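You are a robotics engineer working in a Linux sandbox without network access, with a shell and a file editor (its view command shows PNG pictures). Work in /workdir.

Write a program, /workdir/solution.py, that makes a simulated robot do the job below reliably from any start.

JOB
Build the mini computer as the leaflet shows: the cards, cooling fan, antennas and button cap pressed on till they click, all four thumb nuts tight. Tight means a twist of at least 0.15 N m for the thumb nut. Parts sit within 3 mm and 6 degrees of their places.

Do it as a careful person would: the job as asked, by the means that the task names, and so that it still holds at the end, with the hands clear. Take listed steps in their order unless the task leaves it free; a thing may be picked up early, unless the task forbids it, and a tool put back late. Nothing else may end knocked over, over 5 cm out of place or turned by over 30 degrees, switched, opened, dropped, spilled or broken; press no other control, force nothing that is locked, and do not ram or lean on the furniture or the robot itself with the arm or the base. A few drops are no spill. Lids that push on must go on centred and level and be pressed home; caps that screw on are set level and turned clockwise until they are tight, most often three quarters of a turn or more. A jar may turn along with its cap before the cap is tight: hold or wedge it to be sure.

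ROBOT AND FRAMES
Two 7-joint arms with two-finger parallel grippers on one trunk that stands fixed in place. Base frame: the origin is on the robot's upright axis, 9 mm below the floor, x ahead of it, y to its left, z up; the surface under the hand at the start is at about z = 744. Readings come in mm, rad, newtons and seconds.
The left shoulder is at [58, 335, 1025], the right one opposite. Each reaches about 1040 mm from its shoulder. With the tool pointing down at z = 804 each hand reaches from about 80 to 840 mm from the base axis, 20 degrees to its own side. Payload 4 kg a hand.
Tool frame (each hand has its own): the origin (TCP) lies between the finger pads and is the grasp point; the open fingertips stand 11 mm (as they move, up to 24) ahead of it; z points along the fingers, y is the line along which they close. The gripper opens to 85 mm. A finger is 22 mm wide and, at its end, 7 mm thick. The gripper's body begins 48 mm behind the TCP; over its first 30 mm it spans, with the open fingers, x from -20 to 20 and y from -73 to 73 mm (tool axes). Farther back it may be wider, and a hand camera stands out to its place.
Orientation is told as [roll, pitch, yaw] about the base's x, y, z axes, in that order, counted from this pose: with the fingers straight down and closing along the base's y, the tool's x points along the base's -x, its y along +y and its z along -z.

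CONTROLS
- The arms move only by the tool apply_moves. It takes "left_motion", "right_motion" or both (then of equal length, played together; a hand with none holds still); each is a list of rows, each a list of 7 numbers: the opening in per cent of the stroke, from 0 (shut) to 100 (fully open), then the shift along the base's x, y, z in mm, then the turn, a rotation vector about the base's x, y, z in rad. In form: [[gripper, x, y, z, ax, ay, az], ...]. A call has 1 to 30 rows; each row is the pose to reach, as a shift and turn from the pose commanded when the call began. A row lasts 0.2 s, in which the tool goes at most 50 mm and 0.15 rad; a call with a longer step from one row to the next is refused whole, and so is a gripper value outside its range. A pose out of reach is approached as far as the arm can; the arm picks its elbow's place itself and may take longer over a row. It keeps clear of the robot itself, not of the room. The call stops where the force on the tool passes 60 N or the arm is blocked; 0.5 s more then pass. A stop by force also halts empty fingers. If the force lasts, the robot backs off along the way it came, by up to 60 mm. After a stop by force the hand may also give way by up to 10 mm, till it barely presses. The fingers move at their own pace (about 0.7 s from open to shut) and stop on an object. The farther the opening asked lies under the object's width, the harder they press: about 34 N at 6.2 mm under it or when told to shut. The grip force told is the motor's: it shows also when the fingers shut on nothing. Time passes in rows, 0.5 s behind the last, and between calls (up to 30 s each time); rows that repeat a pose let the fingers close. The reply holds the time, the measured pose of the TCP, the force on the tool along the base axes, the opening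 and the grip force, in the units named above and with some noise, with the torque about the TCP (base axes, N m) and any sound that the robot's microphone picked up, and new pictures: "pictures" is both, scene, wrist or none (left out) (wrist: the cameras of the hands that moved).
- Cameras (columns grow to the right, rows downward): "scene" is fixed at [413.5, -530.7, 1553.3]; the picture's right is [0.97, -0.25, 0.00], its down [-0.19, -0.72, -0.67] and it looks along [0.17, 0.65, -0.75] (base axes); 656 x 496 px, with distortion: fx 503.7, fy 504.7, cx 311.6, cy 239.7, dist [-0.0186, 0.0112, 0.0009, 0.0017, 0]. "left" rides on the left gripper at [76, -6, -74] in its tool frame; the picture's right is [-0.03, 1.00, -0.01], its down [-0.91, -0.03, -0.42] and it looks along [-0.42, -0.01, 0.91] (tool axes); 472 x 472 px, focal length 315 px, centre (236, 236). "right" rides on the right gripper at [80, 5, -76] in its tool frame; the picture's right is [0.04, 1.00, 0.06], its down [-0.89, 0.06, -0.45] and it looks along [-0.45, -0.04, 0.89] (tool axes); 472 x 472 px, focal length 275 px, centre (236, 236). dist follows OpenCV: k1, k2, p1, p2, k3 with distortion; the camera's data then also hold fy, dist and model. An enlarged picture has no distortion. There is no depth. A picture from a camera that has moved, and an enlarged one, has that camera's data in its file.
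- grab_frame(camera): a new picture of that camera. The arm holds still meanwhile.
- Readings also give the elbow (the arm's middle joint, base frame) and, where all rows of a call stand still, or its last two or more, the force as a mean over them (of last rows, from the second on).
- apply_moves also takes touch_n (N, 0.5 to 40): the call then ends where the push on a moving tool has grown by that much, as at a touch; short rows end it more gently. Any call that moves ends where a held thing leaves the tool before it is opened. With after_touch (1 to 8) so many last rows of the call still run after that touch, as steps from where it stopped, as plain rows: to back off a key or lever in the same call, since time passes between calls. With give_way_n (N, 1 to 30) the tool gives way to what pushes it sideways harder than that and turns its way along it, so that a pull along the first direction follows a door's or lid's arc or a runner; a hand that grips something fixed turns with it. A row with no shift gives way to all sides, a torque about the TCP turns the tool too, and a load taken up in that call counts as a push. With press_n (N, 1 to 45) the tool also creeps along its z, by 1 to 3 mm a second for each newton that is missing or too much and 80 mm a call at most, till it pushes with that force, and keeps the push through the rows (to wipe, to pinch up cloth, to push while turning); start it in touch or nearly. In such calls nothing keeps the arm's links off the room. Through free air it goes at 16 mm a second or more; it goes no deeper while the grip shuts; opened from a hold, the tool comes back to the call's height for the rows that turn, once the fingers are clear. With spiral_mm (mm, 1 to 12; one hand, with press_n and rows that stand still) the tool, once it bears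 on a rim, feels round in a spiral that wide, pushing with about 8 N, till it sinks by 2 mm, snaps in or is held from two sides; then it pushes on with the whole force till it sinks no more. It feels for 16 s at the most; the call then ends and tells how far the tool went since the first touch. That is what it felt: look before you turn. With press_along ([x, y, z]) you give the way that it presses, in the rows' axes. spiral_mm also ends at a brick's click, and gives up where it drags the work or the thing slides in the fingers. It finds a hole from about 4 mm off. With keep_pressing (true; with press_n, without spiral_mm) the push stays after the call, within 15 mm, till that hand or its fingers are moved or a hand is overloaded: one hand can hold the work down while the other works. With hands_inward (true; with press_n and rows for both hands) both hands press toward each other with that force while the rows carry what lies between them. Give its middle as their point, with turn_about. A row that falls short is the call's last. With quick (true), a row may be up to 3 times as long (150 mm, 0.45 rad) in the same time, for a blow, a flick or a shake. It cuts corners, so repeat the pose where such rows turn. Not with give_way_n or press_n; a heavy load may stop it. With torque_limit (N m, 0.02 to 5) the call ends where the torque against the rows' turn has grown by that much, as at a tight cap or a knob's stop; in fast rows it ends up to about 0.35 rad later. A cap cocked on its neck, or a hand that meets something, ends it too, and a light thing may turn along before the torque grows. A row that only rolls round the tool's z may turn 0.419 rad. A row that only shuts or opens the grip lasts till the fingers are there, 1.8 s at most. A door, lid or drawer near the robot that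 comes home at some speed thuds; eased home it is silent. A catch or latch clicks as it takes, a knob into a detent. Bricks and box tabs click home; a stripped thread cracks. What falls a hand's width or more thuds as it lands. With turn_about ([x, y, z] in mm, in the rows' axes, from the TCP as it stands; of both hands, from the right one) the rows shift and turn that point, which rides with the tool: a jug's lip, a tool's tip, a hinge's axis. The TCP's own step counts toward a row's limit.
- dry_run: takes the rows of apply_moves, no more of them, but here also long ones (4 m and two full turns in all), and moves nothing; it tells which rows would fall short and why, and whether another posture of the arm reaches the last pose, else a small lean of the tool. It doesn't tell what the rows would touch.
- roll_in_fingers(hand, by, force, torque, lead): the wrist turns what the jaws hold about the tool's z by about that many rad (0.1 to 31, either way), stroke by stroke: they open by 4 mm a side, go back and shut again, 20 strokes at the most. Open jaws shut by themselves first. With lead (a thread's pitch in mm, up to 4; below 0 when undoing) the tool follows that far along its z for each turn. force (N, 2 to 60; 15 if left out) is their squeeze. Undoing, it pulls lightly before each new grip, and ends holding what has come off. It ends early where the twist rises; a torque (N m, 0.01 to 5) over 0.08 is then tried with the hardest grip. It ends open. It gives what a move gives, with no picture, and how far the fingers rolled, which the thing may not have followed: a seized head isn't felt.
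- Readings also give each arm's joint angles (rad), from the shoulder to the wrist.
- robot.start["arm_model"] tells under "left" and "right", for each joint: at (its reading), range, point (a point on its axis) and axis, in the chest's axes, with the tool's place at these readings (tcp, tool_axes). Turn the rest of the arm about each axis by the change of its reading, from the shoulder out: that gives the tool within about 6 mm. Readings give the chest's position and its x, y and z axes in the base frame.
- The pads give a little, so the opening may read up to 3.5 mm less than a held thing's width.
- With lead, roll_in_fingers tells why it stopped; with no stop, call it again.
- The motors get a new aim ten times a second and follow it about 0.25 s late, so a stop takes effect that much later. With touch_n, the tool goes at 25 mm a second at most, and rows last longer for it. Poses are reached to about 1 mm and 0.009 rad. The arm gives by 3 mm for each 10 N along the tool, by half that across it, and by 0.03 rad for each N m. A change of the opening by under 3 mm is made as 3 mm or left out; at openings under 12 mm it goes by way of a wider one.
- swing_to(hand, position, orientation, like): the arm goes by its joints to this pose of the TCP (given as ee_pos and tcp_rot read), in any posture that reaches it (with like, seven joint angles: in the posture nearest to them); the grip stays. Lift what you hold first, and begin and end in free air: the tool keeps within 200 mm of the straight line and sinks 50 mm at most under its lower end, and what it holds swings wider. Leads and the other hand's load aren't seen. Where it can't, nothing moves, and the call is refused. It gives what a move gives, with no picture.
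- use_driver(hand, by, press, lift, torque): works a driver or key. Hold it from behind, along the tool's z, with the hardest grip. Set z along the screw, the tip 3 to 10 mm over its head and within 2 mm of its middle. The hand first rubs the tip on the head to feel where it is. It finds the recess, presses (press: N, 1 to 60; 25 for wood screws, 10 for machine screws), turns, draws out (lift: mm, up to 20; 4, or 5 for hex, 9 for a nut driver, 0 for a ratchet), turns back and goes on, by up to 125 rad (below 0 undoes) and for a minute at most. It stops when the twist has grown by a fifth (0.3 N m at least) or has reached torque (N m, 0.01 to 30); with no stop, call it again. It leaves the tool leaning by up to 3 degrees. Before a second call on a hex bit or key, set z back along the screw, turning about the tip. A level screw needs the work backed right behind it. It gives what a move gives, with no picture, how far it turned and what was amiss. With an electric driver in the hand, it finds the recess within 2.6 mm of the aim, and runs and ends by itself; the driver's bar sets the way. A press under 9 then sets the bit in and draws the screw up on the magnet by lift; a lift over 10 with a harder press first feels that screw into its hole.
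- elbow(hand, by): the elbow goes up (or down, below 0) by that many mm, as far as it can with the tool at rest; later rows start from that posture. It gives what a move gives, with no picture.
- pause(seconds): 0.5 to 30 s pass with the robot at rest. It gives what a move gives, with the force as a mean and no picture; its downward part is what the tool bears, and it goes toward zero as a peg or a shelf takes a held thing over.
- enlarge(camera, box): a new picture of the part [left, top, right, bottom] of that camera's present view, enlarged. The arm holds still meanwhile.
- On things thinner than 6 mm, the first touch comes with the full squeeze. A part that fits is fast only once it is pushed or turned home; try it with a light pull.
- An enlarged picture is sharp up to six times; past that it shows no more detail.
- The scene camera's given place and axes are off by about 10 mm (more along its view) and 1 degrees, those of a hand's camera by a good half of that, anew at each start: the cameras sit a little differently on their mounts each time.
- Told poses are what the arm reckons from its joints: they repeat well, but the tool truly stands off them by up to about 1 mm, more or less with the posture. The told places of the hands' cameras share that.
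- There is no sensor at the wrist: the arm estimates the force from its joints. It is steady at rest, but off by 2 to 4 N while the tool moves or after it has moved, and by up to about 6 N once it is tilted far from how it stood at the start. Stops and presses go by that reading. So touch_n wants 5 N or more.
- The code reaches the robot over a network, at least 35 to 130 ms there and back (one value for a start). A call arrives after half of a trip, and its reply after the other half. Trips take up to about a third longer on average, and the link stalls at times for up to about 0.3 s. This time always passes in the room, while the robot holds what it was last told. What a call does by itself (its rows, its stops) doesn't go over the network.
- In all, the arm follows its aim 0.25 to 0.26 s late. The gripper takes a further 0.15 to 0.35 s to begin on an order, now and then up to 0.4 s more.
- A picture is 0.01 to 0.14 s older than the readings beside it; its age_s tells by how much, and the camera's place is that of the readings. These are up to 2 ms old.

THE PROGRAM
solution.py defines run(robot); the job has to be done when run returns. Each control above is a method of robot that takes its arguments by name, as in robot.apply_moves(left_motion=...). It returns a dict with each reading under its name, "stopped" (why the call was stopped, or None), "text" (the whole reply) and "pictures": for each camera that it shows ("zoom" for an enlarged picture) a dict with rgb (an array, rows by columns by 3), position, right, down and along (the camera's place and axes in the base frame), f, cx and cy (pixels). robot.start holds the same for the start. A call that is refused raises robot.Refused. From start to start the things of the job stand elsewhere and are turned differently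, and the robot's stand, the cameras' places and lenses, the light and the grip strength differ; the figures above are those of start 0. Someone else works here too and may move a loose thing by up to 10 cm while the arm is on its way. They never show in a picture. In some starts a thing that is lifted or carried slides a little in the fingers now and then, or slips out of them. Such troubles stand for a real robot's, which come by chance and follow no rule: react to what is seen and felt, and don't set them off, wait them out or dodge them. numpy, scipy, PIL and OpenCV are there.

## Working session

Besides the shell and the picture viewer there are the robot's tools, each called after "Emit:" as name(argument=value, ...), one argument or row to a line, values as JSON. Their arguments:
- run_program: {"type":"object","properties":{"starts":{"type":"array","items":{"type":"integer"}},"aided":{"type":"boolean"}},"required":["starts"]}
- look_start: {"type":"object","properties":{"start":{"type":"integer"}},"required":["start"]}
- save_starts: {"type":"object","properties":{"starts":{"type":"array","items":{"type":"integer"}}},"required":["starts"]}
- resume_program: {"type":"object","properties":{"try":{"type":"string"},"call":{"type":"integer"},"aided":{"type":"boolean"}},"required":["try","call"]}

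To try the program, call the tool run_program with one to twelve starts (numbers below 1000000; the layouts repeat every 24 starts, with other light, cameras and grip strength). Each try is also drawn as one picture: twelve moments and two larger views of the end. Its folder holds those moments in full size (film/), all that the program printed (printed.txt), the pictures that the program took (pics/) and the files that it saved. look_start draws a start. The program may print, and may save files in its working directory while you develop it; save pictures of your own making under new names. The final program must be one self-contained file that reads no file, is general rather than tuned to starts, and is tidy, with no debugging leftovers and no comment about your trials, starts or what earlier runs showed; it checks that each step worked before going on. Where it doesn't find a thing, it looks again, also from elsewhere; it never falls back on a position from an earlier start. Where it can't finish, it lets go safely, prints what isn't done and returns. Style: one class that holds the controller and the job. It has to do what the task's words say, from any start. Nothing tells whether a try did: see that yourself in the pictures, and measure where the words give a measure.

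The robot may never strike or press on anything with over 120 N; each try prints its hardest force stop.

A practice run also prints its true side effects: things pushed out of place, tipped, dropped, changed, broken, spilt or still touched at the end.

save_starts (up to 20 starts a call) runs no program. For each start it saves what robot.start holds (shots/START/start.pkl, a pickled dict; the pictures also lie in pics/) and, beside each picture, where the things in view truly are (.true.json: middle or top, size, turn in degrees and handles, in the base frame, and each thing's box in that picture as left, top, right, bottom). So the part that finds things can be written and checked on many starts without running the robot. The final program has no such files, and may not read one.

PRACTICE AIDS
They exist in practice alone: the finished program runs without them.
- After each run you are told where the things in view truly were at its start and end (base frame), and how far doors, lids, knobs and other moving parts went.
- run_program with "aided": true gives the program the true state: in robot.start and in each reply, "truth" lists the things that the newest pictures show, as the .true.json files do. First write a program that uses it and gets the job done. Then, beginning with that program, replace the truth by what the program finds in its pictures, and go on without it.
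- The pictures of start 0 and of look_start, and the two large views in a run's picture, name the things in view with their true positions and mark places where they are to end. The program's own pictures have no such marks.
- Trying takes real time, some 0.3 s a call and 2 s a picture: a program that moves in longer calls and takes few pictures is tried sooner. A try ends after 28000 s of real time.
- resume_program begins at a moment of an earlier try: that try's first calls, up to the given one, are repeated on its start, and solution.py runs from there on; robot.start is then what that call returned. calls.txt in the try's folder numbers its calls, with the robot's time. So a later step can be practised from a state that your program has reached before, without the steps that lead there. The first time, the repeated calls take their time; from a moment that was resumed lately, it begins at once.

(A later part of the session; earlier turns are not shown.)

```bash
cd /workdir; grep -v '\[(\[\|at grasp\|] open\|] after\|] plan\|stopped in row.*as much' runs/011*/log.txt | sed 's/  */ /g' | cut -c1-230
```

```text
[54 v23] calibration 0.86 (21, (0.30974325432267596)) 24 [(([-3.52, -4.77, -2.04]), ([ 3.04, 3.51, -7.64])), (([ 0.37, -3.23, -1.82]), ([-4.4 , 2.68, 0.39]))] 743.85 99.23
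[54 v23] ===== main board
[59 v24] look main board [-0.28 -0.1 0. ] [0. 0. 0.] 0.6 0.94
[62 v24] gripped main board 22.1 21.33 33.7 [ 0.06 -0.04 0.79] [0.5, -0.4, 1.4]
[64 v25] hold main board [-0.5 0.26 0.06] [-0.03 0.35 0.3 ] 0.95 free [-0.51 0.26 0.06] [-0.03 0.35 0.3 ] w 22.1
[64 v25] lookout 0.43 [ 0. -125.54 0. ]
[66 v26] ref base plate [-0.32 -0.35 0. ] [ 0. -0. 0.12] 0.39 0.91 102
[67 v27] hold main board [-0.44 0.21 0. ] [-0.03 0.26 0.35] 0.94 free [-0.44 0.21 0. ] [-0.03 0.26 0.36] w 22.1
[68 v27] hover [-0.4 0.01 70.45] [1.9, -1.5, 0.3] [0.24, 0.38, -0.01] w 22.1
[71 v28] touch True [ 1.26 -0.45 0.37] [0.6, 0.7, 4.0] [-0.15, 0.38, 0.05] w 22.1
[72 v29] hold main board [-0.28 0.19 -0.01] [-0.01 0.21 0.34] 0.88 free [-0.28 0.19 -0.01] [-0.01 0.21 0.34] w 22.1
[76 v30] seated [ 1.46 -0.13 0.17] [-0.18 -0.22 0.07] 0.92
[76 v30] ===== processor
[80 v31] look processor [-0.06 -0.36 0. ] [-0. 0. 0.] 0.46 0.63
[83 v31] gripped processor 30.7 29.77 33.7 [-0.13 0.35 0.34] [-0.7, 0.2, 1.0]
[85 v32] hold processor [-0.34 -0.02 0. ] [-0. 0. 0.48] 0.66 free [-1.32 0.72 0.1 ] [-0.97 0.38 -0.05] w 30.7
[85 v32] lookout 0.08 [-43.98 0. 0. ]
[87 v33] ref main board [1.84 0.36 0. ] [-0. -0. 0.] 0.6 0.96 462
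[88 v34] hold processor [-0.62 -0.03 0. ] [-0. 0. 0.64] 0.47 free [ 0.35 -0.81 0.16] [-0.41 0.29 2.11] w 30.7
[89 v34] hover [-0.04 0.39 15.63] [-0.4, 1.0, 0.1] [-0.08, -0.17, -0.07] w 30.7
[91 v35] touch False [-0.14 -0.5 -0.85] [-2.0, -1.5, 5.1] [-0.08, -0.15, 0.02] w 30.7
[92 v36] hold processor [-0.24 0.06 0. ] [ 0. 0. -1.39] 0.65 free [-0.61 0.43 0.11] [-1.3 -0.13 -0.99] w 30.7
[96 v37] seated [ 0.34 -0.35 -0.88] [-0.34 0.29 -0.86] 0.87
[96 v37] ===== memory stick
[100 v38] look memory stick [-0.23 -0.71 0. ] [ 0. 0. -0.] 0.76 1.0
[103 v38] gripped memory stick 4.8 4.76 30.7 [-0.31 0.35 0.52] [2.6, 2.5, 2.6]
[105 v39] hold memory stick [-0.32 -0.03 0. ] [-0. 0. 0.12] 1.0 free [ 0.07 0.19 -0.1 ] [-0.02 -0.07 0.09] w 4.8
[105 v39] lookout 0.09 [0. 0. 0.]
[107 v40] ref main board [ 0.05 -0.3 0. ] [-0. 0. 0.03] 0.6 0.96 458
[108 v41] hold memory stick [-0.35 -0.02 -0. ] [0. 0. 0.09] 1.0 free [0.06 0.09 0.04] [0.14 0.11 0.25] w 4.8
[109 v41] hover [ 0.82 -0.21 13.17] [0.9, 1.5, 1.8] [-0.06, 0.23, -0.07] w 4.8
[111 v42] touch True [-0.54 0.53 0.75] [2.0, -0.4, 3.4] [0.22, 0.38, 0.01] w 4.8
[112 v42] press 15 [-0.17 0.07 0.55] [-1.1, 0.9, 14.0] [0.16, 0.39, 0.02] w 4.8
[113 v42] apply_moves heard: snap
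[113 v42] press 28 [-0.13 -0.08 -0.63] [-4.2, 3.4, 27.2] [-0.18, 0.54, 0.06] w 4.8
[114 v42] press 40 [-0.07 -0.04 -0.63] [-7.1, 3.9, 40.6] [0.06, 0.76, 0.03] w 4.8
[115 v43] hold memory stick [-0.5 -0.04 0.01] [-0. 0. 0.15] 0.82 free [ 0. -0.14 0.11] [0.01 0.35 0.56] w 4.8
[119 v44] seated [-0.16 -0.11 -1.08] [-0.28 0.42 0.05] 1.0
[119 v44] ===== memory stick
[121 v45] look memory stick [-0.1 -0.98 0. ] [-0. -0. -0.] 0.75 0.91
[124 v45] gripped memory stick 4.8 4.76 31.2 [0.09 0.11 0.22] [-0.2, 1.4, 1.9]
[126 v46] hold memory stick [ 0.43 -0.13 -0. ] [-0. 0. 0.48] 0.95 free [ 0.35 0.87 -0.1 ] [ 0.17 -0.35 0.09] w 4.8
[126 v46] lookout 0.11 [0. 0. 0.]
[128 v47] ref main board [ 0.16 -0.13 0. ] [-0. 0. -0.02] 0.6 0.97 424
[129 v48] hold memory stick [ 0.05 -0.06 -0. ] [-0. 0. 0.24] 0.95 free [ 0.31 0.72 -0.06] [ 0.25 -0.23 0.15] w 4.8
[130 v48] hover [ 0.43 0.19 13.06] [-0.2, 1.7, 0.5] [-0.23, -0.04, -0.02] w 4.8
[132 v49] touch True [-0.27 -0.41 0.76] [0.6, 1.5, 3.0] [-0.13, 0.15, 0.02] w 4.8
[133 v49] press 15 [ 0.34 -0.84 0.56] [-2.1, 2.8, 15.6] [-0.23, 0.22, -0.02] w 4.8
[134 v49] apply_moves heard: snap
[134 v49] press 28 [ 0.12 -0.61 -0.43] [-6.5, 5.2, 29.2] [-0.31, 0.24, -0.1] w 4.8
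[135 v49] press 40 [ 0.19 -0.68 -0.43] [-9.4, 6.0, 39.7] [-0.29, 0.33, -0.09] w 4.8
[136 v50] hold memory stick [ 0.26 -0.07 -0. ] [-0. 0. 0.26] 0.95 free [0.26 0.49 0.11] [0.23 0.07 0.58] w 4.8
[140 v51] seated [-0.27 -0.18 -0.82] [-0.26 0.37 0. ] 0.98
[140 v51] ===== network card
[142 v52] look network card [-0.07 -1.36 0. ] [-0. 0. 0.02] 0.77 0.95
[145 v52] gripped network card 4.8 4.76 31.4 [-0.1 0.21 0.09] [1.1, 1.0, 3.0]
[147 v53] hold network card [ 0.62 -0.04 -0. ] [-0. 0. 0.14] 1.0 free [ 0.29 0.38 -0.09] [ 0.08 -0.29 0.04] w 4.8
[147 v53] lookout 0.08 [0. 0. 0.]
[149 v54] ref main board [-0.27 -0.29 0. ] [ 0. 0. -0.01] 0.56 0.95 458
[150 v55] hold network card [ 0.38 -0.04 -0. ] [-0. 0. 0.13] 1.0 free [ 0.25 0.28 -0.03] [ 0.05 -0.14 0.15] w 4.8
[151 v55] hover [ 0.4 -0.49 13.26] [0.1, 0.0, 0.3] [0.02, 0.04, -0.04] w 4.8
[153 v56] touch True [ 0.38 -0.24 0.66] [1.8, 1.0, 2.7] [-0.17, 0.27, -0.01] w 4.8
[154 v56] press 15 [ 0.41 -0.28 0.46] [-1.4, 2.5, 15.5] [-0.12, 0.34, 0.04] w 4.8
[155 v56] press 28 [ 0.55 -0.35 0.36] [-4.4, 4.4, 28.2] [-0.06, 0.43, 0.01] w 4.8
[156 v56] apply_moves heard: snap
[156 v56] press 40 [ 0.12 -0.45 -0.64] [-9.0, 4.6, 40.5] [-0.09, 0.36, 0.08] w 4.8
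[157 v57] hold network card [ 0.31 -0.04 0. ] [0. 0. 0.14] 0.89 free [ 0.36 0.53 -0.3 ] [ 0.1 -0.6 -0.11] w 4.8
[161 v58] seated [ 0.6 -0.77 -1.02] [-0.99 -0.51 -0.11] 0.88
[161 v58] ===== storage card
[165 v59] look storage card [ 1. -0.42 0. ] [-0. -0. -0.02] 0.61 0.93
[168 v59] gripped storage card 4.8 4.76 31.6 [ 0.57 -0.26 0.12] [-1.5, 0.4, 0.2]
[170 v60] hold storage card [ 2.17 -0.06 -0.01] [-0. 0. 0.23] 1.0 free [0.42 0.89 0.01] [-0.13 0.58 0.19] w 4.8
[170 v60] lookout 0.12 [53.64 0. 0. ]
[172 v61] ref main board [0.35 0.24 0. ] [ 0. -0. -0.] 0.61 0.97 405
[173 v62] hold storage card [ 1.42 -0.05 0. ] [0. 0. 0.18] 0.95 free [0.37 0.77 0.1 ] [0.05 0.52 0.24] w 4.8
[174 v62] hover [ 0.36 0.58 13.23] [0.0, 0.6, -1.6] [0.08, -0.13, -0.02] w 4.8
[176 v63] touch True [0.02 0.16 4.73] [-1.3, 0.8, 0.5] [-0.09, -0.28, 0.07] w 4.8
[177 v63] press 15 [-0.3 1.03 1.44] [-4.8, -2.8, 15.7] [-0.29, -0.28, 0.11] w 4.8
[178 v63] apply_moves heard: snap
[178 v63] press 28 [-0.21 1.05 0.45] [-7.2, -7.7, 28.9] [-0.25, -0.13, 0.12] w 4.8
[179 v63] press 40 [-0.21 1.05 0.45] [-9.8, -11.6, 40.1] [-0.39, -0.13, 0.1] w 4.8
[180 v64] hold storage card [ 1.4 -0.07 0.01] [0. 0. 0.27] 0.77 free [ 0.29 -2.88 -1.72] [ 0.51 -3.21 0.09] w 4.8
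[184 v65] seated [-0.41 -0.11 -0.77] [-0.01 0. 0.81] 1.0
[184 v65] ===== heat sink
[188 v66] look heat sink [-0.4 -0.62 0. ] [ 0. -0. 0.] 0.68 0.94
[191 v66] gripped heat sink 49.6 49.61 33.3 [ 0.02 0.22 -0.09] [1.4, 2.0, 2.1]
[193 v67] hold heat sink [ 0.91 -0.26 -0. ] [-0.01 0. 1.21] 0.86 free [0.1 0.54 0.04] [0.05 0.29 0.53] w 49.6
[193 v67] lookout 0.08 [0. 0. 0.]
[195 v68] ref main board [0.2 0.02 0. ] [ 0. -0. 0.18] 0.51 0.92 303
[196 v69] hold heat sink [ 0.86 -0.29 0. ] [0. 0. 1.31] 0.81 free [0.09 0.47 0. ] [0.11 0.22 0.4 ] w 49.6
[197 v69] hover [ 0.5 0.15 13.07] [0.3, 1.4, -0.7] [-0.18, 0.18, -0.01] w 49.6
[199 v70] touch True [-0.2 -0.15 1.67] [1.1, 0.6, 0.5] [0.06, 0.18, 0.04] w 49.6
[200 v71] hold heat sink [ 0.93 -0.21 0. ] [ 0. -0. 0.98] 0.9 free [ 0.36 0.35 -0.05] [0.01 0.09 0.62] w 49.6
[204 v72] seated [-0.16 -0.47 0.65] [-0. 0.1 0.17] 0.92
[204 v72] ===== cooling fan
[206 v73] look cooling fan [-0.6 -1.08 0. ] [-0. -0. -0.] 0.59 0.83
[209 v73] gripped cooling fan 49.6 49.41 33.6 [0.49 0.61 0.24] [-0.2, 0.7, 2.2]
[211 v74] hold cooling fan [ 0.83 -0.06 -0. ] [-0. 0. 0.66] 0.87 free [-0.07 0.85 -0.02] [ 0.23 0.31 -0.12] w 49.6
[211 v74] lookout 0.18 [-39.21 39.21 0. ]
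[213 v75] ref heat sink [-0.01 -0.03 0. ] [-0. -0. 0.06] 0.73 0.8 108
[214 v76] hold cooling fan [ 0.79 -0.06 -0. ] [-0. 0. 0.66] 0.92 free [-0.08 0.84 -0.01] [ 0.19 0.29 -0.07] w 49.6
[215 v76] hover [ 0.01 -0.11 12.98] [1.4, 1.5, 1.3] [-0.1, 0.28, -0.01] w 49.6
[217 v77] touch True [-0.19 -0.51 1.88] [1.6, 1.2, 1.3] [-0.12, 0.41, 0.07] w 49.6
[218 v77] press 15 [ 0.82 -0.52 1.78] [-1.6, 1.3, 15.2] [-0.23, 0.28, 0.07] w 49.6
[219 v77] press 28 [ 0.85 -0.56 1.78] [-4.0, 2.6, 26.6] [-0.18, 0.39, 0.05] w 49.6
[220 v77] press 40 [ 0.89 -0.54 1.68] [-6.8, 4.3, 39.9] [-0.19, 0.49, 0.05] w 49.6
[221 v78] hold cooling fan [ 0.69 -0.02 -0. ] [-0. 0. 0.28] 0.85 free [ 0.05 0.71 -0. ] [ 0.17 0.26 -0.05] w 49.6
[225 v79] seated [ 0.93 -0.15 1.17] [-0.02 -0.12 -0.1 ] 0.72
[225 v79] ===== spacer
[228 v80] look spacer [-0.3 -0.22 0. ] [ 0. 0. -0.] 0.76 1.0
[231 v80] gripped spacer 13.4 13.89 33.9 [0.06 0.06 0.97] [-1.1, 0.3, 4.0]
[233 v81] hold spacer [ 0.18 0. -0. ] [ 0. 0. -0.] 1.0 free [-0.19 0.77 0.05] [ 0. 0.24 -0.62] w 13.4
[233 v81] lookout 0.16 [ 0. -44.89 0. ]
[235 v82] ref base plate [ 1.53 -0.08 0. ] [ 0. -0. 0.38] 0.36 0.93 167
[236 v83] hold spacer [0.25 0. 0. ] [-0. 0. -0.] 0.53 free [-0.12 0.76 -0.13] [-0. 0.11 -0.71] w 13.4
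[237 v83] hover [-0.35 -1.03 69.57] [0.0, 0.4, 3.1] [-0.01, 0.07, -0.03] w 13.4
[239 v84] touch True [-0.25 -0.43 46.97] [1.6, -0.8, 3.4] [0.28, 0.36, 0.02] w 13.4
[240 v85] hold spacer [0.32 0. 0. ] [-0. -0. -0.] 0.78 free [-0.09 0.71 -0.05] [-0. 0.12 -0.71] w 13.4
[244 v86] seated [ 0.32 0.2 -1.02] [-0. -0.26 -0. ] 0.95
[244 v86] ===== spacer
[248 v87] look spacer [-0.39 0.07 0. ] [-0. 0. 0.] 0.7 1.0
[251 v87] gripped spacer 13.1 13.89 34.0 [0.15 0.62 0.17] [-0.7, 0.1, -0.5]
[253 v88] hold spacer [1.29 0. 0.01] [-0. 0. -0.] 0.85 free [0.61 0.79 0.2 ] [ 0. 0.23 -0.74] w 13.1
[253 v88] lookout 0.18 [44.89 0. 0. ]
[255 v89] ref base plate [-0.04 0.66 0. ] [ 0. -0. -0.22] 0.46 0.94 109
[256 v90] hold spacer [ 0.97 0. -0.01] [-0. 0. -0.] 0.69 free [ 0.84 -0.98 0.44] [-0.03 0.72 1.52] w 13.1
[257 v90] hover [ 0.86 -0.63 68.1 ] [-0.3, 0.0, -0.8] [0.11, -0.07, -0.09] w 13.1
[259 v91] touch True [ 0.53 0.29 46.59] [-0.7, 0.5, 0.6] [0.1, -0.11, -0.02] w 13.1
[260 v92] hold spacer [1.32 0. 0. ] [-0. 0. -0.] 0.85 free [0.3 0.95 0.14] [ 0. 0.46 -0.44] w 13.1
[264 v93] seated [-0.02 -0.26 0.76] [-0.2 0. 0. ] 0.89
[264 v93] ===== spacer
[267 v94] look spacer [-0.57 -0.35 0. ] [0. 0. 0.] 0.73 1.0
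[270 v94] gripped spacer 13.1 13.89 33.6 [0.43 0.04 0.77] [0.4, 2.3, 1.5]
[272 v95] hold spacer [ 0.16 0. -0. ] [ 0. 0. -0.] 0.95 free [-0.15 0.41 0.4 ] [ 0. 0.8 -0.16] w 13.1
[272 v95] lookout 0.18 [ 0. 44.89 0. ]
[274 v96] ref base plate [ 0.09 -0.55 0. ] [-0. 0. 0.08] 0.33 0.94 104
[275 v97] hold spacer [ 0.16 0. -0. ] [-0. 0. -0.] 0.93 free [-0.12 0.38 0.38] [-0. 0.76 -0.14] w 13.1
[276 v97] hover [-0.29 -0.81 68.49] [0.1, 3.3, 1.2] [-0.44, 0.19, -0.11] w 13.1
[278 v98] touch True [ 0.23 -0.66 46.89] [1.9, -0.1, 3.2] [0.09, 0.43, -0.08] w 13.1
[279 v99] hold spacer [0.15 0. 0. ] [-0. 0. -0.] 1.0 free [-0.03 0.28 0.25] [-0. 0.6 -0.15] w 13.1
[283 v100] seated [-0.27 -0.18 0.96] [0.1 0.03 0. ] 0.95
[283 v100] ===== spacer
[286 v101] look spacer [ 0.04 -0.49 0. ] [0. 0. 0.] 0.5 0.94
[289 v101] gripped spacer 12.8 13.89 33.7 [ 0.15 -0.3 0.67] [-0.5, 0.8, 1.3]
[291 v102] hold spacer [ 0.36 0. -0. ] [ 0. 0. -0.] 0.85 free [-0.29 0.68 -0.02] [-0. 0.13 -0.62] w 12.8
[291 v102] lookout 0.21 [-44.89 0. 0. ]
[293 v103] ref base plate [0.05 0.13 0. ] [-0. -0. -0.07] 0.4 0.98 116
[294 v104] hold spacer [0.07 0. 0. ] [-0. 0. -0.] 0.65 free [ 0.08 -0.03 -0.66] [-0. -0.58 -0.06] w 12.8
[295 v104] hover [-0.36 -0.02 68.71] [-1.0, -0.5, -0.9] [0.09, -0.18, 0.0] w 12.8
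[298 v105] touch True [0.48 0.51 0.93] [-1.0, 0.2, 0.2] [0.06, -0.14, -0.02] w 12.8
[299 v106] hold spacer [ 0.94 0. -0. ] [-0. 0. -0.] 0.61 free [ 0.93 -1.48 0.82] [-0.05 0.97 1.22] w 12.8
[303 v107] seated [ 0.19 0.19 -0.9 ] [ 0.11 -0.17 -0. ] 0.98
[303 v107] ===== top plate
[307 v108] look top plate [-0.4 -0.21 0. ] [ 0. -0. 0.] 0.68 1.0
[310 v108] gripped top plate 51.5 49.61 33.8 [0.79 0.77 0.2 ] [2.8, 0.4, 0.6]
[312 v109] hold top plate [ 0.21 -0.87 -0. ] [-0.25 0.09 -0.21] 1.0 free [ 0.21 -0.87 -0. ] [-0.25 0.09 -0.21] w 51.5
[312 v109] lookout 0.42 [-92.68 92.68 70. ]
[314 v110] ref base plate [ 1.88 -1.39 0. ] [0. 0. 1.55] 0.33 0.62 80
[315 v111] hold top plate [ 0.25 -0.92 0.01] [-0.22 0.1 -0.15] 1.0 free [ 0.25 -0.92 0.01] [-0.22 0.1 -0.15] w 51.5
[316 v111] hover [ 0.62 0.15 22.61] [0.2, 1.8, 0.0] [-0.22, 0.15, 0.01] w 51.5
[318 v112] touch True [ 0.43 -0.24 15.77] [-0.2, -0.2, 5.8] [0.13, 0.42, 0.07] w 51.5
[319 v113] hold top plate [ 0.17 -0.81 0.01] [-0.26 0.14 -0.2 ] 1.0 free [ 0.17 -0.82 0.01] [-0.26 0.14 -0.2 ] w 51.5
[323 v114] seated [ 0.05 0.85 -0.8 ] [ 0.42 -0.12 -0.04] 0.24
[323 v114] ===== nuts
[323 v114] ===== thumb nut
[326 v115] look thumb nut [-0.36 -0.54 0. ] [0. 0. 0.] 0.76 0.98
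[329 v115] gripped thumb nut 21.1 21.93 34.1 [-0.05 -0.58 -0.09] [-0.2, -0.2, 2.8]
[331 v116] hold thumb nut [1.01 0. 0. ] [0. 0. 0.] 0.98 free [0.27 0.7 0. ] [-0. 0.08 -0.22] w 21.1
[331 v116] lookout 0.24 [ 0. -36.64 0. ]
[333 v117] ref base plate [-1.61 0.93 0. ] [ 0. 0. -1.41] 0.23 0.58 43
[334 v118] hold thumb nut [ 1. 0. -0.01] [-0. -0. 0.] 0.73 free [0.2 0.76 0.02] [ 0. 0.05 -0.5 ] w 21.1
[335 v118] hover [ 0.35 -0.23 18.94] [1.0, 0.5, 1.3] [0.06, 0.2, -0.01] w 21.1
[337 v119] touch True [-0.25 0.27 7.64] [2.5, 1.5, 2.3] [-0.12, 0.44, 0.14] w 21.1
[337 v119] ===== roll
[338 v119] roll_in_fingers fingers rolled: 6.004 | strokes: 3
[338 v119] rolled [-0.67 0.3 7.04] [0.5, 2.4, 2.1] [-0.26, 0.08, -0.01] w 32.0
[340 v120] roll_in_fingers fingers rolled: 6.004 | strokes: 3
[340 v120] rolled [-0.7 0.32 6.04] [0.7, 1.0, 2.1] [-0.05, 0.26, -0.04] w 32.0
[342 v121] roll_in_fingers fingers rolled: 6.004 | strokes: 3
[342 v121] rolled [-0.71 0.39 5.34] [0.4, 0.0, 0.3] [0.07, 0.17, -0.02] w 31.7
[344 v122] roll_in_fingers fingers rolled: 6.004 | strokes: 4
[344 v122] rolled [-1.53 0.47 4.65] [1.5, 1.0, 1.8] [0.0, 0.2, 0.01] w 31.7
```

```bash
cd /workdir && ls && wc -l src/* dev/*.py && cat dev/build.sh && cat src/a_head.py src/b_shapes.py
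```

```text
dev
pics
runs
shots
solution.py
src
start0
view
   68 src/a_head.py
  169 src/b_shapes.py
  244 src/c_vision.py
  133 src/d_arm.py
  188 src/e_control.py
   97 src/f_survey.py
   99 src/g_handle.py
   26 src/y_dev.py
   60 dev/ba0.py
   51 dev/base.py
   69 dev/dims.py
   44 dev/lib.py
   54 dev/m_exp.py
    3 dev/m_survey.py
   16 dev/mont.py
   24 dev/ortho0.py
    3 dev/show.py
   12 dev/t_cal.py
   21 dev/t_find.py
   15 dev/t_table.py
   13 dev/util.py
 1409 total
#!/bin/bash
# build.sh main.py [final]
cd /workdir
if [ "$2" = final ]; then cat src/[a-x]_*.py $1 | grep -v '#DEV' > solution.py; else cat src/[a-y]_*.py $1 > solution.py; fi
python3 -c "import ast;ast.parse(open('/workdir/solution.py').read())"; wc -l solution.py
"""Builds the mini computer of the leaflet with two arms.

Each part has a small solid model.  The hand cameras are calibrated on the base
plate, the parts are found by fitting their models' outlines to the pictures, and
every part is measured again in the fingers, over its seat, before it goes in.
Lengths are in mm, angles in rad; poses are 4 x 4 matrices in the base frame.
"""
from itertools import product
from types import SimpleNamespace as Record

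import cv2
import numpy as np
from scipy.spatial.transform import Rotation

# ---------------------------------------------------------------- geometry

X, Y, Z = np.eye(3)
PI = np.pi
FINGERS_DOWN = np.diag([-1.0, 1.0, -1.0])
SIGNS = [(1, 1), (-1, 1), (-1, -1), (1, -1)]
inv, norm = np.linalg.inv, np.linalg.norm


def turn(vector):
    return Rotation.from_rotvec(vector).as_matrix()


def turn_of(matrix):
    return Rotation.from_matrix(matrix[:3, :3]).as_rotvec()


def frame(position=(0, 0, 0), axes=np.eye(3)):
    pose = np.eye(4)
    pose[:3, :3], pose[:3, 3] = axes, position
    return pose


def at(pose, points):
    return np.asarray(points) @ pose[:3, :3].T + pose[:3, 3]


def moved(pose, shift=(0, 0, 0), twist=(0, 0, 0), about=None):
    """The pose turned about a point (its own origin if none is given), then shifted."""
    about = pose[:3, 3] if about is None else about
    axes = turn(twist)
    return frame(about - axes @ about + shift, axes) @ pose


def unit(vectors):
    return vectors / (norm(vectors, axis=-1, keepdims=True) + 1e-12)


def dot(a, b):
    return (a * b).sum(-1)


def wrap(angle, period=2 * PI):
    return (angle + period / 2) % period - period / 2


def heading(vector):
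    return np.arctan2(vector[1], vector[0])


def steps(half, step):
    count = int(half / step + 1e-6)
    return step * np.arange(-count, count + 1)


# ---------------------------------------------------------------- models of the things

# A paint is the mix of log(red, green, blue) that is larger inside an outline than outside.
PAINTS = {"white": (1, 0, 0), "dark": (-.3, -.4, -.3), "red": (1, -1, 0), "blue": (0, -1, 1),
          "yellow": (.8, .2, -1), "green": (-.25, 1, -.75), "cloth": (-1.5, .5, 1), "steel": (.5, .3, .2)}
MIXES = np.array(list(PAINTS.values()), np.float32)
STEEL = list(PAINTS).index("steel")  # mirrors the room, so it may be lighter or darker


def block(paint, x, y, length, width, z0, z1, fillet=0.0, form="box"):
    """One piece of a model.  Without height it is a marking; without paint it is only an obstacle."""
    return Record(paint=paint, centre=np.array([x, y, (z0 + z1) / 2]), fillet=fillet, form=form,
                  half=np.array([length, width, z1 - z0]) / 2)


def rod(paint, x, y, diameter, z0, z1, fillet=0.0, form="rod"):
    return block(paint, x, y, diameter, diameter, z0, z1, fillet, form)


POSTS = [(74 * i, 59 * j) for i, j in SIGNS]
STUDS = [(-35, 56), (35, 56)]
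STEM = (40, -30)
SOCKET = -12


def card(paint, length):
    return [block(paint, 0, 0, 4.8, length - 4.1, 9, 31.2, 0.4), block(None, 0, 0, 1.6, length, 0, 30)]


MODELS = {
    "base plate": [block("white", 0, 0, 172, 142, 0, 12.5, 3.5)]
    + [piece for x, y in POSTS for piece in (
        rod(None, x, y, 11, 12, 17), rod("steel", x, y, 5.7, 17, 79, form="shaft"), rod("steel", x, y, 3.9, 81.2, 81.2))],
    "main board": [block(None, 0, 0, 164, 134, 0, 1.8), block("green", 0, 0, 164, 134, 1.8, 1.8),
                   block("red", 37, 0, 8.3, 76, 1.8, 8.4), block("red", 61, 0, 8.3, 76, 1.8, 8.4),
                   block("blue", -64, 0, 8.3, 68, 1.8, 8.4), block("yellow", SOCKET, -51, 52, 8.3, 1.8, 8.4),
                   block("dark", SOCKET, 0, 41, 41, 1.8, 5.3), block("steel", SOCKET, 56, 51.5, 21.5, 1.8, 20)]
    + [rod("green", x, y, 7.4, 1.8, 1.8, form="hole") for x, y in POSTS]
    + [block(None, 39, y, 23.5, 5.5, 1.8, 10) for y in (-56, 56)]
    + [block("dark", SOCKET + 27.2 * i, 21 * j, 3.4, 6, 1.8, 13.2) for i, j in SIGNS]
    + [block("dark", SOCKET + 21 * i, 27.2 * j, 6, 3.4, 1.8, 13.2) for i, j in SIGNS],
    "top plate": [block(None, 0, 0, 172, 142, 0, 3), block("white", 0, 0, 172, 142, 3, 3),
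                  block(None, SOCKET, 0, 50, 54, 3, 19), rod("dark", *STEM, 5.7, 3, 9.1)]
    + [rod("white", x, y, 7.2, 3, 3, form="hole") for x, y in POSTS]
    + [rod("yellow", x, y, 5.6, 3, 11) for x, y in STUDS]
    + [block("dark", SOCKET, 5.7 * (k - 3.5), 39.9, 2.26, 19.1, 19.1) for k in range(8)],
    "processor": [block("green", 0, 0, 34, 34, 0, 2), block(None, 0, 0, 30, 30, 2, 4.9),
                  block("white", 0, 0, 30, 30, 5, 5)],
    "memory stick": card("red", 68),
    "storage card": card("blue", 60),
    "network card": card("yellow", 44),
    "heat sink": [block("yellow", 0, 0, 50, 50, 0, 20)] + [rod(None, 20 * i, 20 * j, 3.4, 20, 26) for i, j in SIGNS],
    "cooling fan": [block("dark", 0, 0, 49.8, 49.8, 0, 12)]
    + [rod("dark", 20 * i, 20 * j, 4.65, 12.1, 12.1) for i, j in SIGNS],
    "spacer": [rod("dark", 0, 0, 14, 0, 46), rod("dark", 0, 0, 7, 46.1, 46.1)],
    "thumb nut": [rod("yellow", 0, 0, 22.15, 0, 11.9), rod("dark", 0, 0, 6.6, 12, 12)],
    "antenna": [rod("dark", 0, 0, 12.1, 0, 27, 0.4), rod("dark", 0, 0, 9, 32, 50, form="shaft"),
                rod("dark", 0, 0, 8.3, 50, 68, form="shaft"), rod("dark", 0, 0, 7.65, 68, 80.3, 2.2)],
    "button cap": [rod("green", 0, 0, 17.9, 0, 11.8, 0.6)],
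    "tray": [block("dark", 0, 0, 260, 154, 0, 8, 1)],
    "leaflet": [block("white", 143, 0, 286, 400, 0, 0), block(None, 150, 0, 310, 430, -100, 0)],
    "table": [block("cloth", 0, 0, 800, 1200, 0, 0)],
    "parked hand": [rod(None, 0, 0, 230, -25, 420)],
    "walls": [block(None, 600, 0, 400, 3000, 0, 1500), block(None, 0, 800, 3000, 400, 0, 1500)],
}

# How many turns about its upright axis leave a thing looking the same; those not named are round.
FOLDS = {"base plate": 2, "main board": 1, "top plate": 1, "processor": 4, "memory stick": 2, "storage card": 2,
         "network card": 2, "heat sink": 4, "cooling fan": 4, "tray": 2}
# What there is to find, in the order in which it is best told apart.
STOCK = {"main board": 1, "top plate": 1, "base plate": 1, "tray": 1, "heat sink": 1, "cooling fan": 1,
         "memory stick": 2, "storage card": 1, "network card": 1, "processor": 1, "spacer": 4, "antenna": 2,
         "thumb nut": 4, "button cap": 1}
CARDS = ("memory stick", "storage card", "network card")
ON_TRAY = (*CARDS, "processor")


def rim(piece, step):
    """Points round a piece's level outline, inside its fillet, with their outward normals."""
    hx, hy = piece.half[:2] - piece.fillet
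    if piece.form != "box":
        angles = np.linspace(0, 2 * PI, max(12, int(2 * PI * hx / step)), endpoint=False)
        out = np.c_[np.cos(angles), np.sin(angles), 0 * angles]
        return zip(hx * out, -out if piece.form == "hole" else out)
    return [(sign * depth * out + t * along, sign * out)
            for out, along, depth, span in ((X, Y, hx, hy), (Y, X, hy, hx)) for sign in (1, -1)
            for t in spread(span, step)]


def spread(half, step):
    count = max(1, round(2 * half / step))
    return half * ((2 * np.arange(count) + 1) / count - 1)


def build(pieces):
    """Samples a model's edges: place, direction, the two faces that meet there, fillet, paint, piece."""
    solids = [p for p in pieces if p.half[2] > 0]
    low = np.min([p.centre - p.half for p in pieces], 0)
    high = np.max([p.centre + p.half for p in pieces], 0)
    step = 0.8 + norm(high - low) / 70
    rows = []
    for piece in (p for p in pieces if p.paint):
        hx, hy, hz = piece.half - piece.fillet
        edges = []
        if piece.half[2] == 0:
            edges += [(p, np.cross(Z, out), Z, out, 1) for p, out in rim(piece, step)]
        elif piece.form != "shaft":
            no_foot = piece.paint in ("white", "steel") or piece.centre[2] - piece.half[2] > 3.5
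            edges += [(p + hz * up, np.cross(Z, out), up, out, 0)
                      for up in ([Z] if no_foot else [Z, -Z]) for p, out in rim(piece, step)]
        if piece.half[2] > 1.6 and piece.form == "box":
            edges += [((i * hx, j * hy, z), Z, i * X, j * Y, 0) for i, j in SIGNS for z in spread(hz, step)]
        elif piece.half[2] > 1.6:
            edges += [(z * Z, sign * Z, 0 * Z, 0 * Z, 2) for sign in (1, -1) for z in spread(hz, step)]
        owner = next((k for k, solid in enumerate(solids) if solid is piece), -1)
        rows += [(*(piece.centre + p), *along, *a, *b, sort, piece.half[0] if sort == 2 else piece.fillet,
                  list(PAINTS).index(piece.paint), owner,
                  [q is piece for q in pieces].index(True))  #DEV
                 for p, along, a, b, sort in edges]
    return Record(edges=np.array(rows), low=low, high=high, **solids_of(solids))


def solids_of(pieces):
    return dict(centres=np.array([p.centre for p in pieces]).reshape(-1, 3),
                halves=np.array([p.half for p in pieces]).reshape(-1, 3),
                rounds=np.array([p.form != "box" for p in pieces], bool))


SHAPES = {kind: build(pieces) for kind, pieces in MODELS.items()}


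def thing(kind, pose, scale):
    return Record(kind=kind, shape=SHAPES[kind], pose=pose, scale=scale, seat=None)


def posed(part, pose, **more):
    return Record(**{**vars(part), "pose": pose, **more})


def spot(part, point):
    """Where a point of a part's model is in the base frame."""
    return at(part.pose, np.asarray(point, float) * part.scale)


def middle(part):
    return spot(part, (part.shape.low + part.shape.high) / 2)


def radius(part):
    return part.scale * norm(part.shape.high - part.shape.low) / 2


def tip_ahead(opening):
    """How far the fingertips stand ahead of the TCP."""
    return 24.4 - 0.00236 * (opening - 10) ** 2


def fingers(tool, opening):
    """The two fingers as a thing that hides what is behind it."""
    tip, side = tip_ahead(opening), opening / 2
    pieces = [piece for sign in (1, -1) for piece in (
        block(None, 0, sign * (side + 4), 23.5, 8.6, tip - 38, tip + .7),
        block(None, 0, sign * (side + 11), 17, 8, tip - 42, tip - 5),
        block(None, 0, sign * (side + 16), 32, 39, tip - 58, tip - 37),
        block(None, 0, sign * 40, 42, 80, -100, tip - 50))]
    shape = Record(low=np.array([-21, -80, -100]), high=np.array([21, 80, 25]), **solids_of(pieces))
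    return Record(kind="fingers", shape=shape, pose=tool, scale=1.0)
```

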